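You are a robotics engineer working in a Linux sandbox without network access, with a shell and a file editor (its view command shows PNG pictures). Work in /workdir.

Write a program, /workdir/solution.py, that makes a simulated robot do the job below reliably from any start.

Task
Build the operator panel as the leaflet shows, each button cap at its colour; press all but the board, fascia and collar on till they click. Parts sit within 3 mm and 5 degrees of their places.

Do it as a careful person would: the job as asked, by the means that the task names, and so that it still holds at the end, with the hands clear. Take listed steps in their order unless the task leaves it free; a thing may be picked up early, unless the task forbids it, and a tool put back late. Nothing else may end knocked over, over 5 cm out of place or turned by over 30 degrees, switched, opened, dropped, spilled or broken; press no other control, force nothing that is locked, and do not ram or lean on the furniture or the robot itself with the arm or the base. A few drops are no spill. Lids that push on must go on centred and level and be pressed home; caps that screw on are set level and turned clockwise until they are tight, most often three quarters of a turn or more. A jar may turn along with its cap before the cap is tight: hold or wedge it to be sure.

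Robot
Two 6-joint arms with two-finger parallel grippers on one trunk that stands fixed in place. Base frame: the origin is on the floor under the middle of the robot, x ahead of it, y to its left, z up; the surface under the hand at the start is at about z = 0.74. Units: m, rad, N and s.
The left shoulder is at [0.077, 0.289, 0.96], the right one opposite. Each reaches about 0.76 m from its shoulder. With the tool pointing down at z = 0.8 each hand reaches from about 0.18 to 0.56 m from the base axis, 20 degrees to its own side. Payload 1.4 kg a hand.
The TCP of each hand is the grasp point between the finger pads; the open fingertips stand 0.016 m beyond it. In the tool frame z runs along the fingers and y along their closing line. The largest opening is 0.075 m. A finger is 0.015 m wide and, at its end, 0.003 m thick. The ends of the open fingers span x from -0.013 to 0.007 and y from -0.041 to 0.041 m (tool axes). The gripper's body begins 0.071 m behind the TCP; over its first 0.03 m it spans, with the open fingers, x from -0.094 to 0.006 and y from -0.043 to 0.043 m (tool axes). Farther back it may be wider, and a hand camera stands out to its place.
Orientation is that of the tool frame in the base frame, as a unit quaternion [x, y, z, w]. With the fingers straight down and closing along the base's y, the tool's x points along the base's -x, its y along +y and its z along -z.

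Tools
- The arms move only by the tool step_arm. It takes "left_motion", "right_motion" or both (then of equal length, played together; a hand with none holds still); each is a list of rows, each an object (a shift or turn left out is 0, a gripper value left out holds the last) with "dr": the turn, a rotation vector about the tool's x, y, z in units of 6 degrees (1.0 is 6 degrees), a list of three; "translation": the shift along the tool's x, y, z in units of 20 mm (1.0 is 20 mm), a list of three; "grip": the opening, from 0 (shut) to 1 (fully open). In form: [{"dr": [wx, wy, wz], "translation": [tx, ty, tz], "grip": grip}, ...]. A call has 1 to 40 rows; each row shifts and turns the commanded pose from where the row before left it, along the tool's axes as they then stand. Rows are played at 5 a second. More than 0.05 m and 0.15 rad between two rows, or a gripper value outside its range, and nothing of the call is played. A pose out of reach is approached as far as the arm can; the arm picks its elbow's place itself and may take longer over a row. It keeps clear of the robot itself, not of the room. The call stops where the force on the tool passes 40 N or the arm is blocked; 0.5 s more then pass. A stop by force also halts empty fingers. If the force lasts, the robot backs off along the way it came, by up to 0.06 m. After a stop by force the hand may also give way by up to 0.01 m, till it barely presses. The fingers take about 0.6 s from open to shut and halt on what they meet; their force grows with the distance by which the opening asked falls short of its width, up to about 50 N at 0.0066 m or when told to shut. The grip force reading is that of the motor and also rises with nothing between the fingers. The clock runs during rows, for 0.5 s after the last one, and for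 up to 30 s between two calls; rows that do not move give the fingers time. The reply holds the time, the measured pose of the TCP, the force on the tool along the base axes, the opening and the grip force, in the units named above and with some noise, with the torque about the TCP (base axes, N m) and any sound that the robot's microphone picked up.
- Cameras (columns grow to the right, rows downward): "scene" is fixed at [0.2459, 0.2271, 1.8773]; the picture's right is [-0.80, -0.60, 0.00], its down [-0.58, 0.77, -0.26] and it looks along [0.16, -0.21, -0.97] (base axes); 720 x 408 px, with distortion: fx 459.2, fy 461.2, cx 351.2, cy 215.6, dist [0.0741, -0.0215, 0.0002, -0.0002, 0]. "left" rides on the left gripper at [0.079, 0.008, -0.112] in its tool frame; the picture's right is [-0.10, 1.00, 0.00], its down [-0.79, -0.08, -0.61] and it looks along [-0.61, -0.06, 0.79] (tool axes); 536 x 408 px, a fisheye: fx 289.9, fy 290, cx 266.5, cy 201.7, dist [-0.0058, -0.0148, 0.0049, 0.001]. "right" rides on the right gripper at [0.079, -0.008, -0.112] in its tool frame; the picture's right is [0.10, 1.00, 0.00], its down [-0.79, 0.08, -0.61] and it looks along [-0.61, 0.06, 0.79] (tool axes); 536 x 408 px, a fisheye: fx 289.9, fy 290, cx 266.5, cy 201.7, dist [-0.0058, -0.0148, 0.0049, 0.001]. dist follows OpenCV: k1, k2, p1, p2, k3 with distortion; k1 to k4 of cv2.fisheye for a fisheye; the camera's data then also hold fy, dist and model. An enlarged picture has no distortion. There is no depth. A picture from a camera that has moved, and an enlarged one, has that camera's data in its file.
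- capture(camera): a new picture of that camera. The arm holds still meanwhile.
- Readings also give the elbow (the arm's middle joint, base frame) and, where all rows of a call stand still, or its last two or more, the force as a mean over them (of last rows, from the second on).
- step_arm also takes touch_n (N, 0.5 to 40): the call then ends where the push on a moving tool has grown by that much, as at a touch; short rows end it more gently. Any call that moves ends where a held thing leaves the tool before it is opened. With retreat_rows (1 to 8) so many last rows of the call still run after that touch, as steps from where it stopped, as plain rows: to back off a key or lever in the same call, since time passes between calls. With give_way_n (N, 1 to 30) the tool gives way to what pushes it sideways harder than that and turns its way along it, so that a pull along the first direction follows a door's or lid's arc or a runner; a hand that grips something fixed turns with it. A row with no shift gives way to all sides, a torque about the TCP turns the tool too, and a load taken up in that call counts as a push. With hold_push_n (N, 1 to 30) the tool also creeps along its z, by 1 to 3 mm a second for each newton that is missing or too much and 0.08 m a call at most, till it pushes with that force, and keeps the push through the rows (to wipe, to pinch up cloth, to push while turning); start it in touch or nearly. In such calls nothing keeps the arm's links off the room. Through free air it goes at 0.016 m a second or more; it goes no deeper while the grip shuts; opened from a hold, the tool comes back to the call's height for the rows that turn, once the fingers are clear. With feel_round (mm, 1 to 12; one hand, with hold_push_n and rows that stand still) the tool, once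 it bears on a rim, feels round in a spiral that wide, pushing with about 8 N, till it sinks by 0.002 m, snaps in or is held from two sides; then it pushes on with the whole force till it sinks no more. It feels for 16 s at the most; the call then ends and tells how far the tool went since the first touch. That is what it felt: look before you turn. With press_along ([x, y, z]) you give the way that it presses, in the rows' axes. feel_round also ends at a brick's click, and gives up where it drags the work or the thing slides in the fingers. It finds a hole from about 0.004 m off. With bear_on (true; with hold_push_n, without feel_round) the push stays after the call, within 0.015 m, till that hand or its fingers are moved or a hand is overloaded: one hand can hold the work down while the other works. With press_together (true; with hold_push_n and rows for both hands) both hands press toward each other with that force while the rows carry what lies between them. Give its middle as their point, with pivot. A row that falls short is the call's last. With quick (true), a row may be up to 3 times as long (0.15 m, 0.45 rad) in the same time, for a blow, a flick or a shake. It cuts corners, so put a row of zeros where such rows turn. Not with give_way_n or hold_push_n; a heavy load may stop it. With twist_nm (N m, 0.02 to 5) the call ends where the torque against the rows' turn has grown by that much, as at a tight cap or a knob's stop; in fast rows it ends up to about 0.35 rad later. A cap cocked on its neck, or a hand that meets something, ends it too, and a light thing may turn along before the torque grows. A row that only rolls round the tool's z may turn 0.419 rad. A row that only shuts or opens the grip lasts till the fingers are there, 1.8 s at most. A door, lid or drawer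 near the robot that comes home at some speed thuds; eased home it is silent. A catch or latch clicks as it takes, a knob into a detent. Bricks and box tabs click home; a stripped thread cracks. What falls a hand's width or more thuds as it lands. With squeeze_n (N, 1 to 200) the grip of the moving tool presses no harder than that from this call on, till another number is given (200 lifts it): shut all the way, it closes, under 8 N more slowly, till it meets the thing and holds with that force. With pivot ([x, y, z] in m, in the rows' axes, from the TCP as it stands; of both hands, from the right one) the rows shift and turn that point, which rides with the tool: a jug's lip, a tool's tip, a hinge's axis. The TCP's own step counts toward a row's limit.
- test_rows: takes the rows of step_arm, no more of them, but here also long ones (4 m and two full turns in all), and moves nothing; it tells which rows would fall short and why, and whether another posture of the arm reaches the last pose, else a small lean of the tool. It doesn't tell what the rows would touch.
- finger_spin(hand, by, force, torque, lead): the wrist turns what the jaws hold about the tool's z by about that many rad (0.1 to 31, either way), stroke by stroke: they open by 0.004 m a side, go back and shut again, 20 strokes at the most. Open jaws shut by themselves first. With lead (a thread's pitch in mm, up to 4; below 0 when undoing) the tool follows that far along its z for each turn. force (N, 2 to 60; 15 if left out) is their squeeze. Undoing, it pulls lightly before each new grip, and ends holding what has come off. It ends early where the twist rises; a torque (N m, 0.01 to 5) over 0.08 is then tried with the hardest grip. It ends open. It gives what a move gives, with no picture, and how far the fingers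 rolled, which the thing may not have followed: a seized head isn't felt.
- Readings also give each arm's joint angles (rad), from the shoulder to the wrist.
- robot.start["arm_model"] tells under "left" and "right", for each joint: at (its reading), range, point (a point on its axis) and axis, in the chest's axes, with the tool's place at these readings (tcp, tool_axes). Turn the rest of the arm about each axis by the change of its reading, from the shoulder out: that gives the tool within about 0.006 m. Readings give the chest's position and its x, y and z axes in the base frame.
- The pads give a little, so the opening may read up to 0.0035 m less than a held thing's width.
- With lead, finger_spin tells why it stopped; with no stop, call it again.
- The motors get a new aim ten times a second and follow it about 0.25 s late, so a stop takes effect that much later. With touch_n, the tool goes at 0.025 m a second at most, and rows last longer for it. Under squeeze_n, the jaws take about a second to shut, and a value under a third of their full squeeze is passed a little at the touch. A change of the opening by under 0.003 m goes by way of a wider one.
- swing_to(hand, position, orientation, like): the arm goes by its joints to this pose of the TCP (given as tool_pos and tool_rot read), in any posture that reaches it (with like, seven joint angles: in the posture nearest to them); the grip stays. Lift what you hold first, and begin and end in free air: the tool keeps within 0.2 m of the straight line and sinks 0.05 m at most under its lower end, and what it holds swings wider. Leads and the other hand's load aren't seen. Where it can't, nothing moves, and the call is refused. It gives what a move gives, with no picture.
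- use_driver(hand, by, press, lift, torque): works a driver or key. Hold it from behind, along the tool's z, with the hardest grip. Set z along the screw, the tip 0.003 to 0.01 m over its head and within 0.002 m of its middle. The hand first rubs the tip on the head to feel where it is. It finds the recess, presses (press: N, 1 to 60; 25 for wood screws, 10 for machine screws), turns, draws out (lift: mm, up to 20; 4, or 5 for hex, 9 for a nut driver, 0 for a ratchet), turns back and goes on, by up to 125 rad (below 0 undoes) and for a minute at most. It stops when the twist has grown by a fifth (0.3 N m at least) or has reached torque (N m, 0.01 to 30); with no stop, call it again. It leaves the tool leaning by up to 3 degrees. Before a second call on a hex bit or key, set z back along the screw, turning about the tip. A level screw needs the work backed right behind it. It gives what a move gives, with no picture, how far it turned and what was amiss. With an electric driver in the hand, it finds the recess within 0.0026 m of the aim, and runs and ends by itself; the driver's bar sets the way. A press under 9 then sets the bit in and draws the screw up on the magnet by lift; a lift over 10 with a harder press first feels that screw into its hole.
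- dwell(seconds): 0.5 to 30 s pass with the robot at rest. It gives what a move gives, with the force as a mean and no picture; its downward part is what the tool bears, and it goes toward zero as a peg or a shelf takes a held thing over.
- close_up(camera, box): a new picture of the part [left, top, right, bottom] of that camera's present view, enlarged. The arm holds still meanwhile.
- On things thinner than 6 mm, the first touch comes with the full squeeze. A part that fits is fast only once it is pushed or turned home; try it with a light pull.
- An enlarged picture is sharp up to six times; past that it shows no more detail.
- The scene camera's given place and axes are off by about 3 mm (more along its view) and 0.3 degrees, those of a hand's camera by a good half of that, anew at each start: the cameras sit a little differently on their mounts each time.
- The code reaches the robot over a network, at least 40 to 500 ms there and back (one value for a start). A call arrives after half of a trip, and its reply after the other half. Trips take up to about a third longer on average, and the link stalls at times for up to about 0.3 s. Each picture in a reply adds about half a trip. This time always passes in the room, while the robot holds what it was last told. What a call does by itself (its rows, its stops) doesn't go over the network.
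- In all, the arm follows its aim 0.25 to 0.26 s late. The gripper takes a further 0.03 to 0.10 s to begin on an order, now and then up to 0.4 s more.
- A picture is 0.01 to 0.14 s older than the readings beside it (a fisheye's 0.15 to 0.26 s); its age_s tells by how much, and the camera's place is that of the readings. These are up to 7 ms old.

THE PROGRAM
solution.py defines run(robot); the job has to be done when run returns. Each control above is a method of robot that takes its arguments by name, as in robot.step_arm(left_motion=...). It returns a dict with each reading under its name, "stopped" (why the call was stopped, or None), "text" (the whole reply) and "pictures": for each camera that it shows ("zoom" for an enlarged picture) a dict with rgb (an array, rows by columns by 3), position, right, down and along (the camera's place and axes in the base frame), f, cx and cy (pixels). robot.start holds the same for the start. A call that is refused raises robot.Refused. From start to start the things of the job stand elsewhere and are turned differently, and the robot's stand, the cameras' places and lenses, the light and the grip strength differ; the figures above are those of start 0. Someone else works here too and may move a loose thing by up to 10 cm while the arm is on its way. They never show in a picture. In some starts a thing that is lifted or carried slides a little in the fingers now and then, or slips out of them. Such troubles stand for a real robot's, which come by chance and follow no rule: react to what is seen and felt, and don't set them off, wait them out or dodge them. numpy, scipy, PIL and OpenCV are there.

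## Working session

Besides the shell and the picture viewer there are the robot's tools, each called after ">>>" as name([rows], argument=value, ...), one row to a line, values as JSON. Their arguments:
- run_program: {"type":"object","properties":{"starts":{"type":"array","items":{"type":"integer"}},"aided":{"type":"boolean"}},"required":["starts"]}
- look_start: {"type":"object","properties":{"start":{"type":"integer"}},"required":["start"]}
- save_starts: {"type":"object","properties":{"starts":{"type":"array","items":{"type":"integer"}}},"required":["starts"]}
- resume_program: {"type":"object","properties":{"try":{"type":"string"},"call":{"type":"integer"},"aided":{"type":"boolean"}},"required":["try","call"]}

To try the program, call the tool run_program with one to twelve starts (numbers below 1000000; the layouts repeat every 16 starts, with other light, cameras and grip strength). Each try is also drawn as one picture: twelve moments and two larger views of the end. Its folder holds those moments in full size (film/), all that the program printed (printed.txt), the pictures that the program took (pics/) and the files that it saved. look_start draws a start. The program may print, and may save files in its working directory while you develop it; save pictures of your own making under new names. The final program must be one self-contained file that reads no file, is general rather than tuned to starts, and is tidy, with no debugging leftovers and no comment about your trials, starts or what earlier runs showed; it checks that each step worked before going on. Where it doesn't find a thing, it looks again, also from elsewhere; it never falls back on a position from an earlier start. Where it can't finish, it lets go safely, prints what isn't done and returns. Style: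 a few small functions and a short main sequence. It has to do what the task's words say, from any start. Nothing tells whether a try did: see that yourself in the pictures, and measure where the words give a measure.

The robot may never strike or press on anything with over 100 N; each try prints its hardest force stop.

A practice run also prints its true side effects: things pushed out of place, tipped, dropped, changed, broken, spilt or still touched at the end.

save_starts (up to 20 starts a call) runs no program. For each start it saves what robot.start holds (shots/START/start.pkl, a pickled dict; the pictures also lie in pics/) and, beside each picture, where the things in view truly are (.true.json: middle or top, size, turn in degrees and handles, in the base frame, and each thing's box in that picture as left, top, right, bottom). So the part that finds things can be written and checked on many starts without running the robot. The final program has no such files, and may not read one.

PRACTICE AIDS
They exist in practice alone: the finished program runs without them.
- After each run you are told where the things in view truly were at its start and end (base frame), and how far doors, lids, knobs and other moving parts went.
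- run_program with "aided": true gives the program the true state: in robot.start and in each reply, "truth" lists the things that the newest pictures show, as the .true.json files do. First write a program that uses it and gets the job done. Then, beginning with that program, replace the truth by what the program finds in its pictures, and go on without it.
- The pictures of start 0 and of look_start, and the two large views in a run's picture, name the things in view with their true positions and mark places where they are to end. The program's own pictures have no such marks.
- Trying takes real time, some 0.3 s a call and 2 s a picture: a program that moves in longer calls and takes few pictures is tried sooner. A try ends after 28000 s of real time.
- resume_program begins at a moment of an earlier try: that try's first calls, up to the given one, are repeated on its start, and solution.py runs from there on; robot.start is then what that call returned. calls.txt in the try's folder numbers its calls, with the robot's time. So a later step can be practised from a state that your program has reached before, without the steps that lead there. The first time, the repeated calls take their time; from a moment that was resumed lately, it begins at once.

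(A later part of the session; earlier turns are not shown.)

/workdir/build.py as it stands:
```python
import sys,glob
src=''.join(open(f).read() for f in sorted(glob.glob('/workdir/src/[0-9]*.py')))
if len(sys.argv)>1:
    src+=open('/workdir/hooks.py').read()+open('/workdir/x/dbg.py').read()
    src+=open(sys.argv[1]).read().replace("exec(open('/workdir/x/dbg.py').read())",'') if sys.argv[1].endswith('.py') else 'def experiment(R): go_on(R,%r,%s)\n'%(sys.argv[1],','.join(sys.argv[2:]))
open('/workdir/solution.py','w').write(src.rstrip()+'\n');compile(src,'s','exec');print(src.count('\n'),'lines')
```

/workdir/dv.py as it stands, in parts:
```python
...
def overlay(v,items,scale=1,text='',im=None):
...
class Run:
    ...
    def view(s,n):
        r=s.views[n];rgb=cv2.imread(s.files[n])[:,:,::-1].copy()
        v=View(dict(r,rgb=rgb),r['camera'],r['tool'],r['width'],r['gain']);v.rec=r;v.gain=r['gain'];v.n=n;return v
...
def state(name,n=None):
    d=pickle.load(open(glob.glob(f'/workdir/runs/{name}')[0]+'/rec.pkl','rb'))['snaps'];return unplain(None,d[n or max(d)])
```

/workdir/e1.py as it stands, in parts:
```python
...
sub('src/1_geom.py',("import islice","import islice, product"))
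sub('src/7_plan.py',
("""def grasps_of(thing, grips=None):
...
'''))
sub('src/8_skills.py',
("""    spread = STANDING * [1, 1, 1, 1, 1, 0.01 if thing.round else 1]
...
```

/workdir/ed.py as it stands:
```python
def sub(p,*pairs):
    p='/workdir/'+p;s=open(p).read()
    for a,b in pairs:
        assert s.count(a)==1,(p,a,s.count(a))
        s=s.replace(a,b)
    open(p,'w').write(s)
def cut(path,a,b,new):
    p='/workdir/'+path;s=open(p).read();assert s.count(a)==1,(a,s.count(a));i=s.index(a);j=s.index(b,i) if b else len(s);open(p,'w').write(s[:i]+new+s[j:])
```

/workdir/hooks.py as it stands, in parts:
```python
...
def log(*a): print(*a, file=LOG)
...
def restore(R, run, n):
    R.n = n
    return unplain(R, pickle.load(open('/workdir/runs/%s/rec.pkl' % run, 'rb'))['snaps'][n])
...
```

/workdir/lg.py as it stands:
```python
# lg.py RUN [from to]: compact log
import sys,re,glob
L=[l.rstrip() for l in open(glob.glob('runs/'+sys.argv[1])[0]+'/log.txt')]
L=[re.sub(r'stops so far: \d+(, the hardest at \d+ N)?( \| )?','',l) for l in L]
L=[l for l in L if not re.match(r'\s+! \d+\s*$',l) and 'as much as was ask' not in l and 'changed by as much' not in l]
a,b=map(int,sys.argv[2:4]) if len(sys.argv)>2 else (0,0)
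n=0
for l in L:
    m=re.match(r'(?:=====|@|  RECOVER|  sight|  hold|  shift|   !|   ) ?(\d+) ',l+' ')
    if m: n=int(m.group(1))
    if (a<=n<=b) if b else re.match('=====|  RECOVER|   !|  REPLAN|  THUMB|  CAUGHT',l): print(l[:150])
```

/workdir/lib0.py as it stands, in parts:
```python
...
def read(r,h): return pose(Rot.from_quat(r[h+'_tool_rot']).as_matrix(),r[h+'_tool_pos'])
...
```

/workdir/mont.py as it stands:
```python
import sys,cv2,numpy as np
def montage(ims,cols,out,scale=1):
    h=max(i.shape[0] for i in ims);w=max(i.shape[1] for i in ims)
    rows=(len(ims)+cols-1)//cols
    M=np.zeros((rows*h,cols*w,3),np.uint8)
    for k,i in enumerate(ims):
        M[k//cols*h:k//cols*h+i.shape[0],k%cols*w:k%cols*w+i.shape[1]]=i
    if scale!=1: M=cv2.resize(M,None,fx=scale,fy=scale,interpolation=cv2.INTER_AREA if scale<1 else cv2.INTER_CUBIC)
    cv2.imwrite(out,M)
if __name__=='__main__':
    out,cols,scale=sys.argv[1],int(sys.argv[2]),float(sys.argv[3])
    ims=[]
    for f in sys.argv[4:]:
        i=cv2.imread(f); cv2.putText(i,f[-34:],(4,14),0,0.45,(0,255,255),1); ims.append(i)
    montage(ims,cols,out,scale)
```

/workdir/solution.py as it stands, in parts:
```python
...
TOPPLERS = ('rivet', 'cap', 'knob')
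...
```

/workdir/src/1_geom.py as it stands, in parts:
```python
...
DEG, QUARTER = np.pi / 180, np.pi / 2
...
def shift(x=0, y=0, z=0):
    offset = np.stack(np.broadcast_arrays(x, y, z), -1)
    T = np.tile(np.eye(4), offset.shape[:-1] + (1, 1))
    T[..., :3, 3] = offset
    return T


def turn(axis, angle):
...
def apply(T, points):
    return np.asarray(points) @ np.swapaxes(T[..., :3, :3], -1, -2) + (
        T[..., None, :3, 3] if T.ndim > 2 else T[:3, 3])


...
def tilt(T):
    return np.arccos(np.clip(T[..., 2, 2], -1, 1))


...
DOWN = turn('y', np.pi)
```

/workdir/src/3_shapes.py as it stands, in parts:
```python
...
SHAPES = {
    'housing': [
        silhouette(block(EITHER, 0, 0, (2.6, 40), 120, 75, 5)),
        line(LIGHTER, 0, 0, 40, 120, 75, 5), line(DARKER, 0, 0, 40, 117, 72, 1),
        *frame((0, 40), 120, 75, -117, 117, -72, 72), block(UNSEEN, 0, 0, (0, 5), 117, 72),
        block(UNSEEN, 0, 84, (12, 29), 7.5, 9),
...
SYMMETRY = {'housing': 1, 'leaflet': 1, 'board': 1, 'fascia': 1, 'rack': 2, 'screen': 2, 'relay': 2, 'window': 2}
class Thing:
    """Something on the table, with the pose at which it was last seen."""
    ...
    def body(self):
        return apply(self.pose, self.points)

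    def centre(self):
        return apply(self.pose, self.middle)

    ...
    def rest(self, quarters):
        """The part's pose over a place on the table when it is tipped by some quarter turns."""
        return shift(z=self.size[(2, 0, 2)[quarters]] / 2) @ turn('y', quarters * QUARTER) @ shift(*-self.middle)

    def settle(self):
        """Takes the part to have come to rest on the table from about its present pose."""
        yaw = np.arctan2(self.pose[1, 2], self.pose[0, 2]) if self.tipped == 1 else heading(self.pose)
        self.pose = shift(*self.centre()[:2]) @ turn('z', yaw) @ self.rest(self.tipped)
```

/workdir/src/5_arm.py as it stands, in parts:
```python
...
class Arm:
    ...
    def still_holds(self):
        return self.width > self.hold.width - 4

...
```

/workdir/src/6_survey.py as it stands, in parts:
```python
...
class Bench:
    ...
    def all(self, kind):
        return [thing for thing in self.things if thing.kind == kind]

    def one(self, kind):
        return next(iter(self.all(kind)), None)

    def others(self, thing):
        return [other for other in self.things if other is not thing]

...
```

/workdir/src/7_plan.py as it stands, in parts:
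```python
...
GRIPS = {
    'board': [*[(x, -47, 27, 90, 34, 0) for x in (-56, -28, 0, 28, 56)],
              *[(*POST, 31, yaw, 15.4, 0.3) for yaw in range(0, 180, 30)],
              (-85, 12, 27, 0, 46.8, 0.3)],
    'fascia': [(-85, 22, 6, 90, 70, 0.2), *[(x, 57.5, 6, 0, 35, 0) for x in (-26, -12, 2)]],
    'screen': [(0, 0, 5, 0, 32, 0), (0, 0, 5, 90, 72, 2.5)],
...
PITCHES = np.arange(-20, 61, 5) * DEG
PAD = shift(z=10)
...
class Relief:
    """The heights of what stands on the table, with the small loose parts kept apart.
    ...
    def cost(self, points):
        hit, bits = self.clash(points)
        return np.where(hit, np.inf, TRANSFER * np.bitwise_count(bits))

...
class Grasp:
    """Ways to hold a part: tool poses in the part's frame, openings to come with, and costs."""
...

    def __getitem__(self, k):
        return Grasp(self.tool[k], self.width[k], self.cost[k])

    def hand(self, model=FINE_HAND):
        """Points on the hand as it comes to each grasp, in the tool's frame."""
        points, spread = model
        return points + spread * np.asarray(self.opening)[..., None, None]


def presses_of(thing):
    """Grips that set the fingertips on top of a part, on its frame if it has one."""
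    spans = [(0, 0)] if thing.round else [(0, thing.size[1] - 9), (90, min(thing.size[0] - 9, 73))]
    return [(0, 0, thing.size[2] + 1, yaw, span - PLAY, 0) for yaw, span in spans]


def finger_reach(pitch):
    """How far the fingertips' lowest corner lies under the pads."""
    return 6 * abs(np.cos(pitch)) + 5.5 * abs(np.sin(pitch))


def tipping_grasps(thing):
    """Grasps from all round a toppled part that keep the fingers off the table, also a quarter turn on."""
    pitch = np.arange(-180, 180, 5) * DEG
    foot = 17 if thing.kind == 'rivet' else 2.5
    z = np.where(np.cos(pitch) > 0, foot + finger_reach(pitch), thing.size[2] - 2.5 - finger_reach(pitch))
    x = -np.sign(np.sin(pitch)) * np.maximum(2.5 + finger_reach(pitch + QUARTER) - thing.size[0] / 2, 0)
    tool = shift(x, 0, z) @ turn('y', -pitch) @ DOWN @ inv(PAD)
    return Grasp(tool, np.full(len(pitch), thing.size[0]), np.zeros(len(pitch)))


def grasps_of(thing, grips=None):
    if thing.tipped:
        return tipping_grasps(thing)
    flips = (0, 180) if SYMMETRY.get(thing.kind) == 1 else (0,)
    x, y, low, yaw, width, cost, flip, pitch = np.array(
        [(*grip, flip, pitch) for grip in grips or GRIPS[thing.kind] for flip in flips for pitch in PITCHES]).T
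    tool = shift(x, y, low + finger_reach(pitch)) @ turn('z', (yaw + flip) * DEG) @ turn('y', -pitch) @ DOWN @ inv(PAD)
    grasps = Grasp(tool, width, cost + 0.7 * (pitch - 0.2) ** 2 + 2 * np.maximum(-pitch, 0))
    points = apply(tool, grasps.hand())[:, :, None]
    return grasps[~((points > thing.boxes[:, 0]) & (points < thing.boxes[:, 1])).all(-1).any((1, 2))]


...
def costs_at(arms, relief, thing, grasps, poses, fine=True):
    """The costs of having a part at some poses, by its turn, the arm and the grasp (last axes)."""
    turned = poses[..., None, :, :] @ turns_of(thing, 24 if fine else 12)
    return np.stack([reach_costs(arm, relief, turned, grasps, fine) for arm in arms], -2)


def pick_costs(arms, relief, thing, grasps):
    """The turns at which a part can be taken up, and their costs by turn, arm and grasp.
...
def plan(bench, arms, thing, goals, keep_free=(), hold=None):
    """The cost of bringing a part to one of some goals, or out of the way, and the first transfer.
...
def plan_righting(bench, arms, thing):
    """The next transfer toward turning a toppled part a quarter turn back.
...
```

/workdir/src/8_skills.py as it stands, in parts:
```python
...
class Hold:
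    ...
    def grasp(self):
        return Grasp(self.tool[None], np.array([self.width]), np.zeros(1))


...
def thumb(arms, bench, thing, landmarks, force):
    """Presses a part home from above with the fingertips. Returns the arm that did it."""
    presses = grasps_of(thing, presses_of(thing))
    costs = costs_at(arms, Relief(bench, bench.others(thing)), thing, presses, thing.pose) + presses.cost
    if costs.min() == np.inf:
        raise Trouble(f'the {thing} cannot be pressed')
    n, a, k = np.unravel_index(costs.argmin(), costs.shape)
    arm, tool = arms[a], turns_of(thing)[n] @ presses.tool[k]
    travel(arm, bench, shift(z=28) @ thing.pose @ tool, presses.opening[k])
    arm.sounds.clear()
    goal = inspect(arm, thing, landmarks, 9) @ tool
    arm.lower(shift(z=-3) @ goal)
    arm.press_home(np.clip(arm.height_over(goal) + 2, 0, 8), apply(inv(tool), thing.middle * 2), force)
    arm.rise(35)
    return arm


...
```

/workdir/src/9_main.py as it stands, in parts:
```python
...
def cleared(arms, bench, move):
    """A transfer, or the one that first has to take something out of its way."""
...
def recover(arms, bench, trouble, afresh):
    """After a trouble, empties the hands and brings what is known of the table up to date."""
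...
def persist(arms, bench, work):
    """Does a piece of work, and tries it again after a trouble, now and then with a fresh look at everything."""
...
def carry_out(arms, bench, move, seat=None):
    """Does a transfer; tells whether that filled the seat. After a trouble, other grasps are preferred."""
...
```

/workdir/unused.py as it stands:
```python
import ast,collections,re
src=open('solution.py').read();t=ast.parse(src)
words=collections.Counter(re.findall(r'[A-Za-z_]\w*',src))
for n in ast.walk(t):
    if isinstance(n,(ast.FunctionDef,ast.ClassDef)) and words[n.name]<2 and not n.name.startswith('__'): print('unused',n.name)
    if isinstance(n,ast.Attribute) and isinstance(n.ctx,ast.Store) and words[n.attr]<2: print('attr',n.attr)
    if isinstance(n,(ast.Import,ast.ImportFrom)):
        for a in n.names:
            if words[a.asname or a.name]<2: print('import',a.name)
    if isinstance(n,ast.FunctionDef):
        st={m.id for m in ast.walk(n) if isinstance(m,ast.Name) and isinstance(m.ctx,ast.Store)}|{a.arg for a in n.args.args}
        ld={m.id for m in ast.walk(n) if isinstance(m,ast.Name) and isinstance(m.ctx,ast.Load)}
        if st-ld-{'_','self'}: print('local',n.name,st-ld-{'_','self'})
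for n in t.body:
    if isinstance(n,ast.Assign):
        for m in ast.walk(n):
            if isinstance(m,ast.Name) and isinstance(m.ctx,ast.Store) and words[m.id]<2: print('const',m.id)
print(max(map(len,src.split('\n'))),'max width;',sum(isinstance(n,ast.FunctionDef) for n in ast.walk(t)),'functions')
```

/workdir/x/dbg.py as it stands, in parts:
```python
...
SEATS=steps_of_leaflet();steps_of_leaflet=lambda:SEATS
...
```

```bash
cd /workdir && awk '/===== 436/{f=1} /===== 520/{f=0} f' runs/040_start137/log.txt | grep -v sight | cut -c1-150; echo; awk '/===== 554/{f=1} /===== 612/{f=0} f' runs/040_start134/log.txt | cut -c1-150; echo; awk '/===== 352/{f=1} /===== 419/{f=0} f' runs/040_start136/log.txt | cut -c1-150;  python lg.py 040_start141 | tail -12 | cut -c1-150
```

```text
===== 436 window l p20 w48 [475. 399.] -> [552.  59.] FINAL
    444 lower x4  : 0.8 0.2 0.8 Fz -0.4 
    449 lower x3  : 0.6 1.1 -0.6 Fz -0.2 
  picked w46.7 0.2 0.7 -0.1
  hold 454 q0.90 1.5 -0.1 -0.5 0.1 -0.1 -0.3
  shift 454 q0.82 joint 0.77 -0.4 -0.8 0.4 refine -0.1 0.2 0.1
    457 lower x2  : 1.8 -0.9 6.4 -0.2 -0.2 -0.1 Fz 1.6 
    460 lower x3  : 1.4 -1.1 5.2 -0.1 -0.5 -0.0 Fz 3.0 
    461 press x1 4.0 : 1.7 -1.4 5.0 -0.1 -0.5 -0.0 Fz 2.8 
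  CAUGHT 461
  hold 466 q0.91 0.1 0.0 -0.2 0.0 0.0 -0.0
  shift 466 q0.85 joint 0.81 1.0 1.0 0.9 refine -0.1 0.2 0.2
    470 lower x3  : -1.6 1.6 6.9 -0.0 0.1 -0.1 Fz -0.2 
    473 lower x3  : 1.9 0.5 4.8 -0.0 -0.5 0.1 Fz 1.7 
    474 press x1 4.0 : 2.4 0.8 4.7 -0.2 -0.8 0.1 Fz 4.6 
  CAUGHT 474
  hold 478 q0.93 0.0 0.0 -0.0 0.0 0.1 0.0
  shift 478 q0.83 joint 0.79 -1.1 -1.2 0.5 refine -0.1 0.3 0.2
    481 lower x2  : -0.8 -2.5 6.4 -0.2 0.0 0.1 Fz 2.0 
    484 lower x3  : 0.0 -1.7 5.3 -0.3 -0.3 -0.1 Fz 3.2 
    485 press x1 4.0 : 0.1 -3.1 4.9 -0.7 -0.2 -0.2 Fz 4.2 
  CAUGHT 485
  hold 489 q0.94 0.0 -0.0 0.0 0.0 -0.3 0.0
  shift 489 q0.86 joint 0.82 0.7 1.1 0.8 refine -0.0 0.2 0.1
    494 lower x4  : -2.7 2.2 7.4 0.3 0.4 0.0 Fz -0.5 
    495 lower x1  : -1.1 2.4 1.0 -0.1 -0.0 0.1 Fz 0.9 
    496 press x1 8.0 : -0.6 0.3 0.6 -0.2 -0.1 -0.2 Fz 0.8 SNAP
@498 
  colours 520 green blue white orange yellow green

===== 554 green cap r p15 w18 [ 442. -326.] -> [542. -94.] FINAL
  sight 557 q0.92 st0.79 -0.1 2.9 0.8 0.0
    560 lower x3  : -0.5 0.3 0.4 Fz 0.3 
  sight 562 q0.97 st0.74 -0.2 -0.0 -0.2 0.0
    565 lower x3  : -0.3 0.1 -1.0 Fz -0.7 
  picked w16.8 0.5 0.9 0.1
  hold 570 q1.00 -0.6 0.1 0.9 -0.0 -0.3 -0.0
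  RECOVER 570 the board is not where it was 
  hold 574 q1.00 -0.2 0.0 0.3 -0.0 -0.1 0.0
    577 lower x2  : 0.6 0.5 1.4 0.1 0.2 -0.1 Fz -0.1 
    581 lower x4  : 2.0 -0.1 -1.0 0.1 -0.5 -0.1 Fz 5.1 
===== 587 orange cap r p20 w18 [ 530. -291.] -> [536. -38.] FINAL
  sight 591 q0.97 st0.75 1.1 0.0 -0.6 0.0
    595 lower x4  : 1.3 -0.1 1.1 Fz -0.1 
  sight 597 q0.94 st0.68 0.1 -0.9 0.3 0.0
    600 lower x3  : 0.8 0.2 0.6 Fz 1.0 
  picked w16.8 -1.6 -0.3 -0.2
  hold 605 q1.00 -0.3 0.1 -0.1 -0.0 0.2 0.0
  shift 605 q0.94 joint 0.64 0.9 -1.0 0.6 refine 0.4 -1.1 0.2
    608 lower x2  : 0.2 0.6 11.0 0.2 0.2 0.1 Fz 0.3 
    609 lower x1  : 0.4 0.4 3.5 0.1 -0.2 -0.0 Fz 0.2 
    610 press x1 13.0 : 0.4 0.5 -0.9 0.1 -0.1 -0.0 Fz -0.2 SNAP
@612 

===== 352 rivet l p50 w14 [ 620. -160.] -> [297.  44.] aside tipped 1 -> p-40 tilt 0
  sight 355 q0.91 st0.48 -4.0 4.4 -2.3 0.0
  sight 358 q0.97 st0.34 0.1 1.8 -0.4 -0.0
    362 lower x4  : -1.0 0.3 -1.3 Fz 0.1 
  sight 364 q0.94 st0.22 -0.3 -0.2 -0.2 -0.0
    366 lower x2  : -0.8 0.8 -0.2 Fz 0.1 
  picked w12.6 1.6 0.1 -0.0
  hold 371 q0.67 -1.7 -0.1 -0.8 0.0 -0.4 0.0
  shift 371 q0.99 joint 0.99 -1.1 -1.7 2.9 refine 0.0 -0.0 0.0
    374 lower x2  : -0.4 -0.7 17.8 0.1 -0.2 -0.1 Fz 0.9 
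    376 lower x2  : 0.5 -0.0 16.5 0.1 -0.2 0.0 Fz 5.1 
    377 press x1 4.0 : 0.7 1.6 16.4 0.9 -0.2 -0.6 Fz 4.1 
    378 lower x1  : 0.4 2.0 15.9 0.9 -0.1 -0.6 Fz 8.4 
  CAUGHT 378
  RECOVER 380 the rivet did not go into its place 
  hold 384 q0.79 -1.0 -0.0 0.0 0.0 0.1 0.0
    387 lower x2  : -0.3 -0.6 3.4 0.0 -0.3 0.1 Fz 0.5 
    390 lower x3  : -0.5 -0.6 0.9 -0.2 0.8 0.1 Fz 5.4 
===== 395 rivet l p10 w14 [344. 324.] -> [514. 169.] FINAL
  sight 398 q1.00 st0.86 -3.7 1.2 0.1 0.0
    402 lower x4  : 0.8 0.4 0.3 Fz -0.1 
  sight 404 q0.92 st0.81 0.7 0.3 -0.2 0.0
    407 lower x3  : 1.2 0.0 0.8 Fz -0.7 
  picked w12.3 -1.3 -0.5 -0.0
  hold 412 q1.00 -0.4 -0.0 -0.2 -0.3 0.1 0.0
  shift 412 q0.89 joint 0.73 0.7 -1.8 0.3 refine 0.0 0.0 -0.0
    415 lower x2  : -0.5 0.6 16.7 0.1 -0.0 -0.2 Fz 0.7 
    416 lower x1  : -0.3 -0.6 9.9 -0.1 0.2 -0.2 Fz 0.7 
    417 press x1 6.0 : 0.8 -0.4 -0.3 -0.1 0.2 0.3 Fz 1.2 SNAP
@419 
   ! 737 heard: thud | stopped in row 10 (left hand): the held thing left the tool; the commanded pose is now the measured one
  RECOVER 737 the left arm was stopped in row 10 (left hand): the held thing left the tool; the commanded pose is now the measured one
===== 746 green cap r p40 w18 [ 541. -285.] -> [565.  66.] FINAL
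  CAUGHT 772
===== 787 yellow cap l p25 w18 [ 442. -150.] -> [567.  92.] FINAL
===== 814 blue cap r p20 w18 [ 434. -331.] -> [488.  12.] aside
===== 841 blue cap l p15 w18 [488.  12.] -> [566. 177.] FINAL
  CAUGHT 868
===== 888 knob l p20 w22 [392. -36.] -> [605. 220.] FINAL
===== 914 knob l p30 w22 [507. 119.] -> [645. 220.] FINAL
===== 944 collar l p35 w44 [414. 152.] -> [631.  61.] FINAL
===== 975 mushroom l p50 w36 [ 488. -248.] -> [630.  59.] FINAL
```

```bash
cd /workdir && python - <<'E'
import ed
ed.sub('src/7_plan.py',
('''def tipping_grasps(thing):
    """Grasps from all round a toppled part that keep the fingers off the table, also a quarter turn on."""
    pitch = np.arange(-180, 180, 5) * DEG
    foot = 17 if thing.kind == 'rivet' else 2.5
    z = np.where(np.cos(pitch) > 0, foot + finger_reach(pitch), thing.size[2] - 2.5 - finger_reach(pitch))
    x = -np.sign(np.sin(pitch)) * np.maximum(2.5 + finger_reach(pitch + QUARTER) - thing.size[0] / 2, 0)
    tool = shift(x, 0, z) @ turn('y', -pitch) @ DOWN @ inv(PAD)
    return Grasp(tool, np.full(len(pitch), thing.size[0]), np.zeros(len(pitch)))
''','''def tipping_grasps(thing):
    """Grasps from all round a toppled part that keep the fingers off the table, also a quarter turn on.

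    Where there is no room at its sides, it is taken by its two ends.
    """
    pitch = np.arange(-180, 180, 5) * DEG
    foot = 17 if thing.kind == 'rivet' else 2.5
    z = np.where(np.cos(pitch) > 0, foot + finger_reach(pitch), thing.size[2] - 2.5 - finger_reach(pitch))
    x = -np.sign(np.sin(pitch)) * np.maximum(2.5 + finger_reach(pitch + QUARTER) - thing.size[0] / 2, 0)
    sides = shift(x, 0, z) @ turn('y', -pitch)
    yaw, lean = (a.ravel() for a in np.meshgrid((-QUARTER, QUARTER), PITCHES[2:-4]))
    ends = inv(thing.rest(1)) @ shift(z=2.5 + finger_reach(lean)) @ turn('z', yaw) @ turn('y', -lean)
    counts = len(sides), len(ends)
    return Grasp(np.r_[sides, ends] @ DOWN @ inv(PAD), np.repeat(thing.size[::2], counts),
                 np.r_[np.zeros(len(sides)), 1 + lean ** 2])
'''))
E
cat > t69.py <<'E'
from dv import *
from t5 import desc
import time
arms,B,x=state('040_start130',482)
t=[t for t in B.things if t.tipped][0]
rel=Relief(B,B.others(t));G=grasps_of(t)
starts,here=pick_costs(arms,rel,t,G)
for n in range(len(here)):
  for a in range(2):
    print(n,a,[(int(k),round(float(here[n,a,k]),1)) for k in np.nonzero(np.isfinite(here[n,a]))[0]])
for _ in range(6):
    if not t.tipped: break
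    t0=time.time();m=cleared(arms,B,plan_righting(B,arms,t));print(m.thing,m.arm.side,m.grasp.width,m.end[:3,3].round(),tilt(m.end)/DEG,time.time()-t0);m.thing.pose=m.end
    if m.thing.tipped: m.thing.settle()
E
python t69.py
```

```text
0 0 []
0 1 []
1 0 []
1 1 []Traceback (most recent call last):
  File "/workdir/t69.py", line 13, in <module>
    t0=time.time();m=cleared(arms,B,plan_righting(B,arms,t));print(m.thing,m.arm.side,m.grasp.width,m.end[:3,3].round(),tilt(m.end)/DEG,time.time()-t0);m.thing.pose=m.end
                                    ~~~~~~~~~~~~~^^^^^^^^^^
  File "/workdir/src/7_plan.py", line 308, in plan_righting
    raise Trouble(f'the {thing} cannot be stood up again')
dv.Trouble: the rivet cannot be stood up again
```

```bash
cd /workdir && python - <<'E'
from dv import *
ims=[]
for name,n in (('040_start134',570),('037_start124',748),('036_start102',589)):
    r=Run(name);v=r.view(n);F=[f for f in r.fits if f['n']==n]
    print(name,[(f['kind'],f['caller'],round(f['q'],2),(f['T']-f['T0'])[:3,3].round(1)) for f in F])
    for f in F[-2:]: ims.append(overlay(v,[(f['pieces'] or SHAPES[f['kind']],f['T'],[Thing(*o) for o in f['others']])],text='%s %d %s %.2f'%(name,n,f['kind'],f['q'])))
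montage(ims[::2]+ims[1::2],3,'v/a.png',.9)
E
```

```text
040_start134 [('cap', 'check_hold', np.float64(1.0), array([ 0.7,  0.5, -0.7])), (None, 'find_shift', np.float64(0.36), array([-0.3,  0.2,  3.6])), ('board', 'find_shift', np.float64(0.45), array([0.5, 0.6, 0.1]))]
037_start124 [('mushroom', 'check_hold', np.float64(0.86), array([ 0.2,  0.1, -0.1])), (None, 'find_shift', np.float64(0.5), array([-0.7, -0.5,  2. ])), ('board', 'find_shift', 0, array([0., 0., 0.]))]
036_start102 [('cap', 'check_hold', np.float64(0.98), array([-0.2, -0. , -0.3])), (None, 'find_shift', np.float64(0.48), array([ 0.2,  0.2, -0.6])), ('board', 'find_shift', np.float64(0.44), array([-1.5, -0.2, -0.1]))]
```

```bash
cd /workdir && grep -n "'rivet'" -A3 src/3_shapes.py | head -12; cat > t70.py <<'E'
from dv import *
import time
def fam(thing,yaws,xs,width,low,play,leans=PITCHES[:-4]):
    yaw,lean,x=(a.ravel() for a in np.meshgrid(np.array(yaws)*DEG,leans,xs))
    g=Grasp(inv(thing.rest(1))@shift(x,0,low+finger_reach(lean))@turn('z',yaw)@turn('y',-lean)@DOWN@inv(PAD),np.full(len(x),width),0*x);g.opening=g.width+play;return g
class G2(Grasp):
    def __getitem__(s,k):
        g=G2(s.tool[k],s.width[k],s.cost[k]);g.opening=s.opening[k];return g
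Grasp.__getitem__=G2.__getitem__
rng=np.random.default_rng(0)
for name,n in (('040_start130',482),('040_start129',None),('040_start141',464)):
  arms,B,x=state(name,n);H=B.one('housing').pose
  B.things=[t for t in B.things if not t.loose]
  rel=Relief(B,B.things)
  for kind in ('rivet','cap'):
    t=Thing(kind,np.eye(4),'green');t.pose=t.rest(1);L,D=t.size[2],t.size[0];hx=8 if kind=='rivet' else 0
    F={'side':tipping_grasps(t)[:72],'ends':fam(t,(90,-90),[0],L,2.5,7),'ends4':fam(t,(90,-90),[0],L,2.5,4),'side4':fam(t,(0,180),[hx],D,4,4),'side7':fam(t,(0,180),[hx],D,4,7)}
    if kind=='rivet': F['shank']=fam(t,(180,),[-5],6,2.5,7);F['shank0']=fam(t,(0,),[-7],6,2.5,7)
    R=[]
    while len(R)<120:
        t.pose=H@shift(rng.uniform(-150,150),rng.uniform(-185,-75))@turn('z',rng.uniform(0,7))@t.rest(1)
        if rel.cost(t.body())>0: continue
        R.append([np.isfinite(costs_at(arms,rel,t,g,t.pose)).any() for g in F.values()])
    R=np.array(R);print(name,kind,' '.join('%s %.2f (+side %.2f)'%(k,R[:,i].mean(),R[:,[0,i]].any(1).mean()) for i,k in enumerate(F)),'all %.2f'%R.any(1).mean())
E
time python t70.py
```

```text
91:    'rivet': [lathe(EITHER, 0, 0, (15.2, 7), (24.5, 7), (26, 5.9)), line(EITHER, 0, 0, 26, 5.9),
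92-              lathe(EITHER, 0, 0, (0, 1.3), (2.35, 2.8), (15.2, 2.8))],
93-    'window': [block(EITHER, 0, 0, (6.4, 15), 44.1, 24.05, 3), line(LIGHTER, 0, 0, 15, 44.1, 24.05, 3),
94-               line(DARKER, 0, 0, 15, 34, 14), block(UNSEEN, 0, 0, (0.5, 6.4), 37, 17)],
--
103:TOPPLERS = ('rivet', 'cap', 'knob')
104-SYMMETRY = {'housing': 1, 'leaflet': 1, 'board': 1, 'fascia': 1, 'rack': 2, 'screen': 2, 'relay': 2, 'window': 2}
105-
106-
040_start130 rivet side 0.84 (+side 0.84) ends 0.71 (+side 0.90) ends4 0.73 (+side 0.91) side4 0.80 (+side 0.87) side7 0.79 (+side 0.86) shank 0.72 (+side 0.93) shank0 0.63 (+side 0.92) all 0.97
040_start130 cap side 0.83 (+side 0.83) ends 0.81 (+side 0.94) ends4 0.82 (+side 0.95) side4 0.85 (+side 0.85) side7 0.82 (+side 0.83) all 0.96
040_start129 rivet side 0.72 (+side 0.72) ends 0.68 (+side 0.82) ends4 0.70 (+side 0.82) side4 0.76 (+side 0.78) side7 0.72 (+side 0.77) shank 0.67 (+side 0.79) shank0 0.72 (+side 0.83) all 0.94
040_start129 cap side 0.76 (+side 0.76) ends 0.68 (+side 0.86) ends4 0.73 (+side 0.88) side4 0.78 (+side 0.79) side7 0.77 (+side 0.78) all 0.89
040_start141 rivet side 0.91 (+side 0.91) ends 0.75 (+side 0.96) ends4 0.76 (+side 0.96) side4 0.82 (+side 0.91) side7 0.79 (+side 0.91) shank 0.62 (+side 0.92) shank0 0.70 (+side 0.93) all 0.97
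040_start141 cap side 0.88 (+side 0.88) ends 0.77 (+side 0.94) ends4 0.82 (+side 0.96) side4 0.87 (+side 0.89) side7 0.82 (+side 0.88) all 0.96
real	0m37.907s
user	0m38.032s
sys	0m0.044s
```

View /workdir/v/a.png

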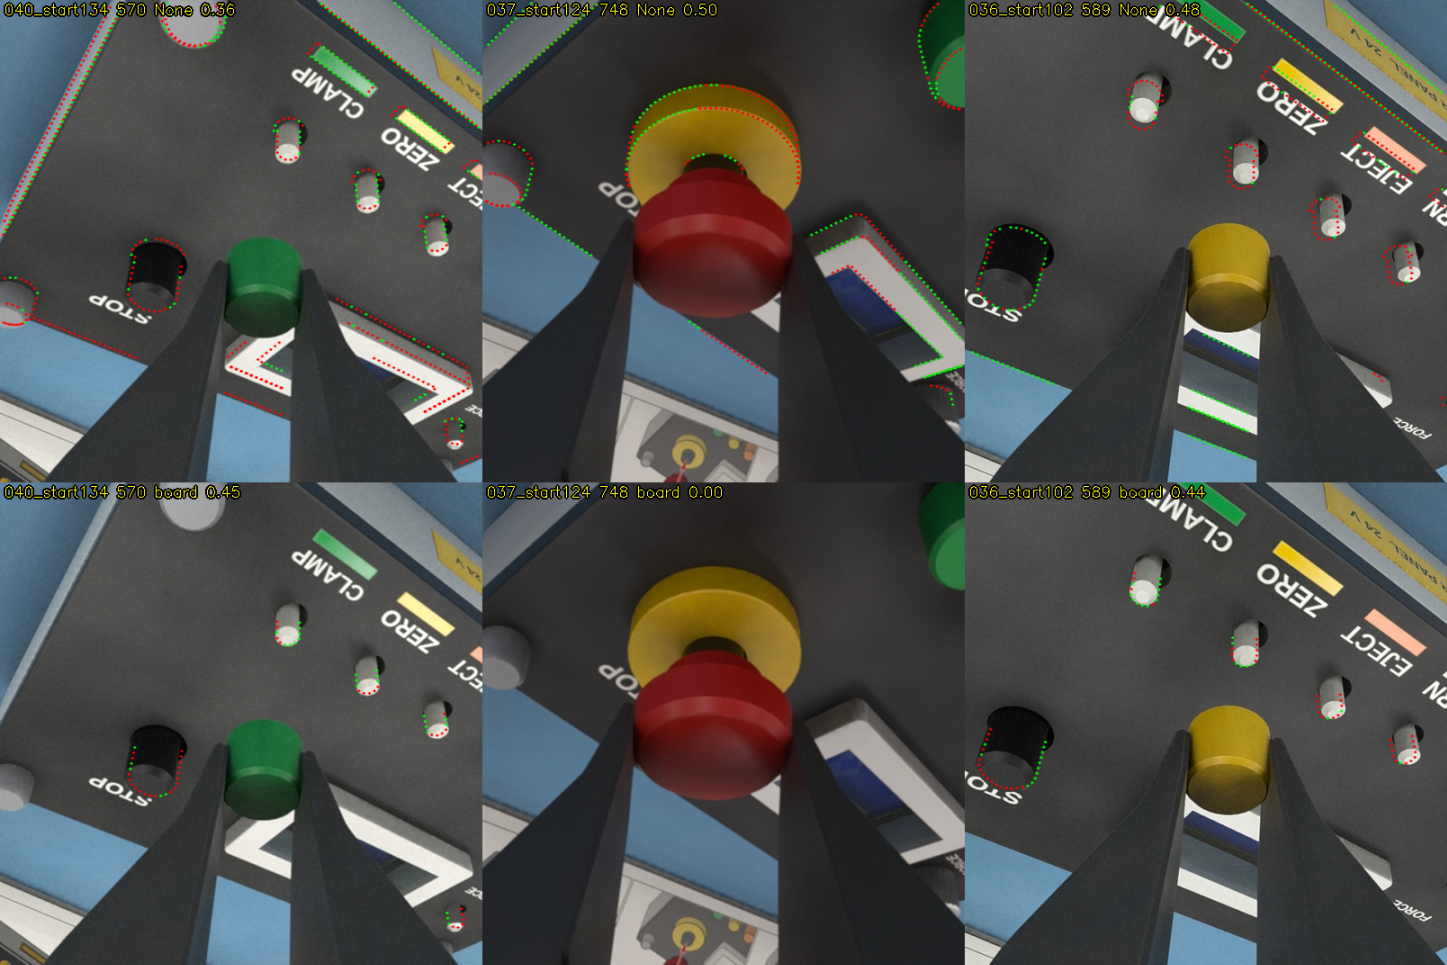

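```bash
cd /workdir && cp old/src_ctx10b/7_plan.py src/7_plan.py && python - <<'E'
import ed
ed.sub('src/7_plan.py',
('''    def __getitem__(self, k):
        return Grasp(self.tool[k], self.width[k], self.cost[k])
''','''    def __getitem__(self, k):
        return Grasp(self.tool[k], self.width[k], self.cost[k])

    def __add__(self, other):
        return Grasp(np.r_[self.tool, other.tool], np.r_[self.width, other.width], np.r_[self.cost, other.cost])
'''),
('''def grasps_of(thing, grips=None):
    if thing.tipped:
        return tipping_grasps(thing)
    flips = (0, 180) if SYMMETRY.get(thing.kind) == 1 else (0,)
    x, y, low, yaw, width, cost, flip, pitch = np.array(
        [(*grip, flip, pitch) for grip in grips or GRIPS[thing.kind] for flip in flips for pitch in PITCHES]).T
    tool = shift(x, y, low + finger_reach(pitch)) @ turn('z', (yaw + flip) * DEG) @ turn('y', -pitch) @ DOWN @ inv(PAD)
    grasps = Grasp(tool, width, cost + 0.7 * (pitch - 0.2) ** 2 + 2 * np.maximum(-pitch, 0))
    points = apply(tool, grasps.hand())[:, :, None]
    return grasps[~((points > thing.boxes[:, 0]) & (points < thing.boxes[:, 1])).all(-1).any((1, 2))]
''','''def grasps_by(thing, grips):
    """Grasps by some grips at every pitch; those of a toppled part are given as it lies on its side."""
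    flips = (0, 180) if thing.tipped or SYMMETRY.get(thing.kind) == 1 else (0,)
    x, y, low, yaw, width, cost, flip, pitch = np.array(
        [(*grip, flip, pitch) for grip in grips for flip in flips for pitch in PITCHES]).T
    tool = (inv(thing.rest(min(thing.tipped, 1))) @ shift(x, y, low + finger_reach(pitch))
            @ turn('z', (yaw + flip) * DEG) @ turn('y', -pitch) @ DOWN @ inv(PAD))
    grasps = Grasp(tool, width, cost + 0.7 * (pitch - 0.2) ** 2 + 2 * np.maximum(-pitch, 0))
    points = apply(tool, grasps.hand())[:, :, None]
    return grasps[~((points > thing.boxes[:, 0]) & (points < thing.boxes[:, 1])).all(-1).any((1, 2))]


def grasps_of(thing):
    """The ways to take a part. A toppled one with no room at its sides is taken by its ends or its shank."""
    if not thing.tipped:
        return grasps_by(thing, GRIPS[thing.kind])
    shank = [(-6, 0, 2.5, 0, 5.6, 1.5)] if thing.kind == 'rivet' else []
    return tipping_grasps(thing) + grasps_by(thing, [(0, 0, 2.5, 90, thing.size[2], 1.2), *shank])
'''))
ed.sub('src/8_skills.py',('grasps_of(thing, presses_of(thing))','grasps_by(thing, presses_of(thing))'))
ed.sub('src/5_arm.py',('return self.width > self.hold.width - 4','return self.width > max(self.hold.width - 4, 1)'))
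E
python t69.py; python - <<'E'
from dv import *
for k in SHAPES:
    if k in GRIPS:
        t=Thing(k,np.eye(4));print(k,abs(t.rest(0)-np.eye(4)).max(),end='; ')
E
```

```text
0 0 [(111, 0.4), (112, 0.5), (113, 0.6), (114, 0.9), (115, 1.0)]
0 1 [(113, 0.1), (114, 0.3), (115, 0.3)]
1 0 []
1 1 []
rivet right 5.6 [ 524. -176.    7.] 90.0 1.6985700130462646
rivet right 14.0 [425.  54.   2.] 0.0 1.0742158889770508
board 0.0; fascia 0.0; screen 0.0; relay 0.0; rivet 0.0; window 0.0; cap 0.0; knob 0.0; collar 0.0; mushroom 0.0; 
```

```bash
cd /workdir && cat > x/e_shank.py <<'E'
def experiment(R):
    global grasps_of
    arms,bench,x=restore(R,'040_start130',482);seats=sum(SEATS,[])
    for s,(d,c) in zip(seats,x['seats']): s.done,s.colour=d,c
    t=[t for t in bench.things if t.tipped][0]
    persist(arms,bench,lambda:[carry_out(arms,bench,cleared(arms,bench,plan_righting(bench,arms,t))) for _ in range(3) if t.tipped and abs(t.centre()[1]-9)<30])
    g0=grasps_of
    grasps_of=lambda th:grasps_by(th,[(0,0,2.5,90,th.size[2],1.2)]) if th.tipped else g0(th)
    try:
        for _ in range(2):
            p=t.centre()
            for _ in range(3):
                if norm(t.centre()-p)<20: carry_out(arms,bench,cleared(arms,bench,plan(bench,arms,t,None,np.array([p]))[1]))
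    except Trouble as e: log('RECOVER ends',e);recover(arms,bench,e,False)
    grasps_of=g0
    persist(arms,bench,partial(fill_seat,arms,bench,SEATS[4]))
E
python build.py x/e_shank.py
```

```text
2084 lines
```

>>> resume_program(try="040_start130", call=482)

```text
start 130: the program ran to its end; ended at 1037 s after 168 calls; force stops 0; side effects: none; picture: runs/041_start130/film.png
truly, at the start (base frame, m): green circuit board middle [0.676, 0.383, 0.767], turned -85.0 degrees; black fascia middle [0.633, -0.215, 0.747], turned -85.0 degrees; yellow collar middle [0.356, -0.143, 0.744], turned 174.0 degrees; orange relay middle [0.705, 0.183, 0.749], turned 35.0 degrees; orange relay middle [0.384, 0.199, 0.749], turned 119.0 degrees; blue screen middle [0.417, 0.421, 0.747], turned -179.0 degrees; grey push rivet middle [0.459, -0.08, 0.753], turned -63.0 degrees; grey push rivet middle [0.431, -0.181, 0.753], turned 128.0 degrees; grey push rivet middle [0.69, 0.022, 0.753], turned -2.0 degrees; grey push rivet middle [0.568, 0.229, 0.753], turned 88.0 degrees; white glass window middle [0.49, 0.307, 0.747], turned 35.0 degrees; green button cap middle [0.473, -0.306, 0.748], turned -100.0 degrees; blue button cap middle [0.571, -0.442, 0.748], turned 93.0 degrees; white button cap middle [0.416, -0.066, 0.748], turned 96.0 degrees; orange button cap middle [0.382, -0.213, 0.748], turned 32.0 degrees; yellow button cap middle [0.43, -0.281, 0.748], turned -92.0 degrees
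truly, at the end (base frame, m): green circuit board middle [0.565, 0.049, 0.779], turned -90.0 degrees; black fascia middle [0.565, 0.049, 0.781], turned -90.0 degrees; yellow collar middle [0.356, -0.143, 0.744], turned 174.0 degrees; orange relay middle [0.546, 0.005, 0.768], turned 90.0 degrees; orange relay middle [0.546, 0.097, 0.768], turned 90.0 degrees; blue screen middle [0.587, 0.061, 0.77], turned 90.0 degrees; grey push rivet middle [0.459, -0.08, 0.753], turned -63.0 degrees; grey push rivet middle [0.431, -0.181, 0.753], turned 128.0 degrees; grey push rivet middle [0.416, 0.071, 0.756], turned -135.0 degrees; grey push rivet middle [0.502, 0.158, 0.786], turned 77.0 degrees; white glass window middle [0.49, 0.307, 0.747], turned 35.0 degrees; green button cap middle [0.473, -0.306, 0.748], turned -100.0 degrees; blue button cap middle [0.571, -0.442, 0.748], turned 93.0 degrees; white button cap middle [0.416, -0.066, 0.748], turned 96.0 degrees; orange button cap middle [0.382, -0.213, 0.748], turned 32.0 degrees; yellow button cap middle [0.43, -0.281, 0.748], turned -92.0 degrees
calls 650 real 467 wait 454
```

```bash
cd /workdir && cut -c1-130 runs/041_start130/log.txt | grep -v "lower\|press"
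```

```text
===== 482 rivet r p10 w6 [461.  21.] -> [ 524. -176.] aside tipped 1 -> p10 tilt 90
  sight 486 q0.95 st0.83 0.4 0.5 -1.9 -0.0
  sight 491 q0.95 st0.80 0.0 -0.1 -0.3 0.0
  picked w4.6 -1.5 2.0 -0.2
  hold 500 q0.95 0.3 0.2 -0.0 0.0 -0.2 0.1
===== 510 rivet l p40 w26 [ 524. -176.] -> [514. 217.] aside tipped 1 -> p40 tilt 90
  sight 514 q0.82 st0.54 0.1 -2.2 3.9 -0.0
  sight 521 q0.83 st0.42 0.9 1.2 -0.4 -0.0
  picked w24.3 -0.2 1.2 -0.2
  hold 529 q0.76 -0.9 0.0 -0.5 0.8 0.0 -1.6
===== 539 rivet l p10 w26 [514. 217.] -> [470. 191.] aside tipped 1 -> p10 tilt 90
  sight 542 q0.96 st0.85 1.2 4.0 -4.5 -0.0
  REPLAN
===== 542 rivet l p10 w26 [519. 221.] -> [470. 191.] aside tipped 1 -> p10 tilt 90
  sight 545 q0.93 st0.84 0.7 -0.4 -1.3 -0.0
  sight 551 q0.98 st0.79 0.1 -0.2 0.6 -0.0
  picked w24.3 0.1 1.1 -0.2
  hold 559 q0.75 0.3 -0.2 0.4 0.1 0.0 -0.2
===== 566 rivet r p40 w14 [470. 191.] -> [ 668. -128.] aside tipped 1 -> p40 tilt 90
  sight 570 q0.95 st0.47 -0.5 1.1 -1.5 0.0
  sight 576 q0.91 st0.36 0.4 0.5 -0.6 -0.0
  picked w12.3 1.0 0.3 0.1
  hold 584 q0.77 -0.5 0.0 -0.1 -0.0 -0.1 -0.0
===== 595 rivet r p50 w14 [ 668. -128.] -> [425.  54.] aside tipped 1 -> p-40 tilt 0
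  sight 598 q0.94 st0.47 0.3 -1.1 -2.4 0.0
  sight 601 q0.97 st0.32 -0.3 -0.7 -0.7 -0.0
  sight 606 q0.95 st0.22 0.1 -0.7 0.2 0.0
  picked w12.3 -0.6 0.1 -0.3
  hold 614 q0.88 0.3 0.0 -0.7 0.0 -0.0 0.0
  shift 614 q0.96 joint 0.97 0.4 -3.3 0.3 refine 0.0 -0.1 0.0
===== 624 rivet l p10 w14 [572. 216.] -> [509. 140.] FINAL
  sight 628 q0.90 st0.86 -0.8 0.3 -0.5 0.0
  sight 635 q0.97 st0.81 -0.5 0.4 -1.2 -0.0
  picked w12.5 0.8 0.1 0.2
  hold 643 q0.94 -0.1 0.0 -0.2 -0.1 0.4 0.0
  shift 643 q0.85 joint 0.69 -0.7 0.6 0.6 refine 0.1 -0.0 -0.1
@650 
```

```bash
cd /workdir && python - <<'E'
import glob,numpy as np
def load(d):
    g={}
    for f in sorted(glob.glob(d+'/[0-9]*.py')): exec(compile(open(f).read(),f,'exec'),g)
    return g
a,b=load('old/src_ctx10b'),load('src')
for k in a['GRIPS']:
    ta,tb=a['Thing'](k,np.eye(4)),b['Thing'](k,np.eye(4))
    ga,gb=a['grasps_of'](ta),b['grasps_of'](tb);assert np.allclose(ga.tool,gb.tool) and np.allclose(ga.cost,gb.cost)
    ga,gb=a['grasps_of'](ta,a['presses_of'](ta)),b['grasps_by'](tb,b['presses_of'](tb));assert np.allclose(ga.tool,gb.tool)
import time
from dv import *
arms,B,x=state('040_start130',482)
for kind in TOPPLERS:
  for q in (1,2):
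    t=Thing(kind,np.eye(4),'green');t.pose=shift(520,-230)@turn('z',1.)@t.rest(q);B.things.append(t);o=[];t0=time.time()
    try:
      while t.tipped and len(o)<8:
        m=cleared(arms,B,plan_righting(B,arms,t));o.append('%s w%.0f t%.0f'%(m.thing.kind,m.grasp.width,tilt(m.end)/DEG));m.thing.pose=m.end
        if m.thing.tipped or m.thing.kind!='rivet': m.thing.settle()
    except Trouble as e: o.append(str(e))
    print(kind,q,o,'%.0fs'%(time.time()-t0));B.things.remove(t)
E
python build.py && python unused.py && cp -r src old/src_ctx10c && cp solution.py old/solution_final1.py && head -30 solution.py && grep -n -i -E "start [0-9]|debug|trial|todo|open\(|pickle" solution.py
```

```text
rivet 1 ['rivet w14 t90', 'rivet w6 t90', 'rivet w14 t0'] 6s
rivet 2 ['rivet w14 t100', 'rivet w14 t90', 'rivet w14 t0'] 14s
cap 1 ['cap w18 t90', 'cap w18 t10'] 19s
cap 2 ['cap w18 t100', 'cap w18 t20'] 20s
knob 1 ['knob w22 t90', 'knob w22 t10'] 19s
knob 2 ['knob w22 t100', 'knob w22 t20'] 18s
1958 lines
unused run
119 max width; 186 functions
"""Builds the operator panel with two arms and their hand cameras.

Lengths are in millimetres, angles in radians, heights from the table top. A pose is a
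4 x 4 matrix. A part's own frame has its origin under its middle, x to the operator's
right and y away from the operator.
"""
import re
from copy import copy
from functools import cached_property, partial
from itertools import islice, product

import cv2
import numpy as np
from numpy.linalg import inv, norm
from scipy.optimize import least_squares, linear_sum_assignment
from scipy.spatial import KDTree
from scipy.spatial.transform import Rotation

DEG, QUARTER = np.pi / 180, np.pi / 2
TABLE = np.array([0, 0, 740])


class Trouble(Exception):
    """A step went wrong."""


class Lost(Trouble):
    """A part is not where it was thought to be."""

    def __init__(self, message, thing):
607:    trial = poses(16)
608:    moves = untwist(inv(trial[:-1]) @ trial[1:])
609:    bends = abs(np.diff(np.clip(inverse(inv(base) @ trial), LOW, HIGH), axis=0))
```

```bash
cd /workdir && sed -i 's/\btrial\b/rough/g' src/5_arm.py && python build.py && python unused.py && grep -n "rough" solution.py && cp solution.py old/solution_final1.py && cp src/5_arm.py old/src_ctx10c/; md5sum solution.py
```

```text
1958 lines
unused run
119 max width; 186 functions
236:    """A convex solid of revolution through (height, radius) pairs."""
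405:        """Where the rays through some pixels meet the height z."""
561:        """Fits a shape that stands on the table from a rough guess, first by its silhouette."""
607:    rough = poses(16)
608:    moves = untwist(inv(rough[:-1]) @ rough[1:])
609:    bends = abs(np.diff(np.clip(inverse(inv(base) @ rough), LOW, HIGH), axis=0))
658:        """The rows that lead from where the tool is through some commands."""
666:        """Goes through some commands. A row that falls short ends that; returns the commands left then."""
681:        """Moves through some poses in free air, step millimetres a row at the most."""
1312:    Stops on the way are first judged roughly, and exactly once they are part of the best chain.
1657:            raise Trouble(f'the {hold.thing} cannot be brought to its place as it sits in the fingers')
1794:        raise Trouble(f'no {seats[0].kind} can be brought to its place')
1d63bf2b4afba69d44a73cb61e9acc39  solution.py
```

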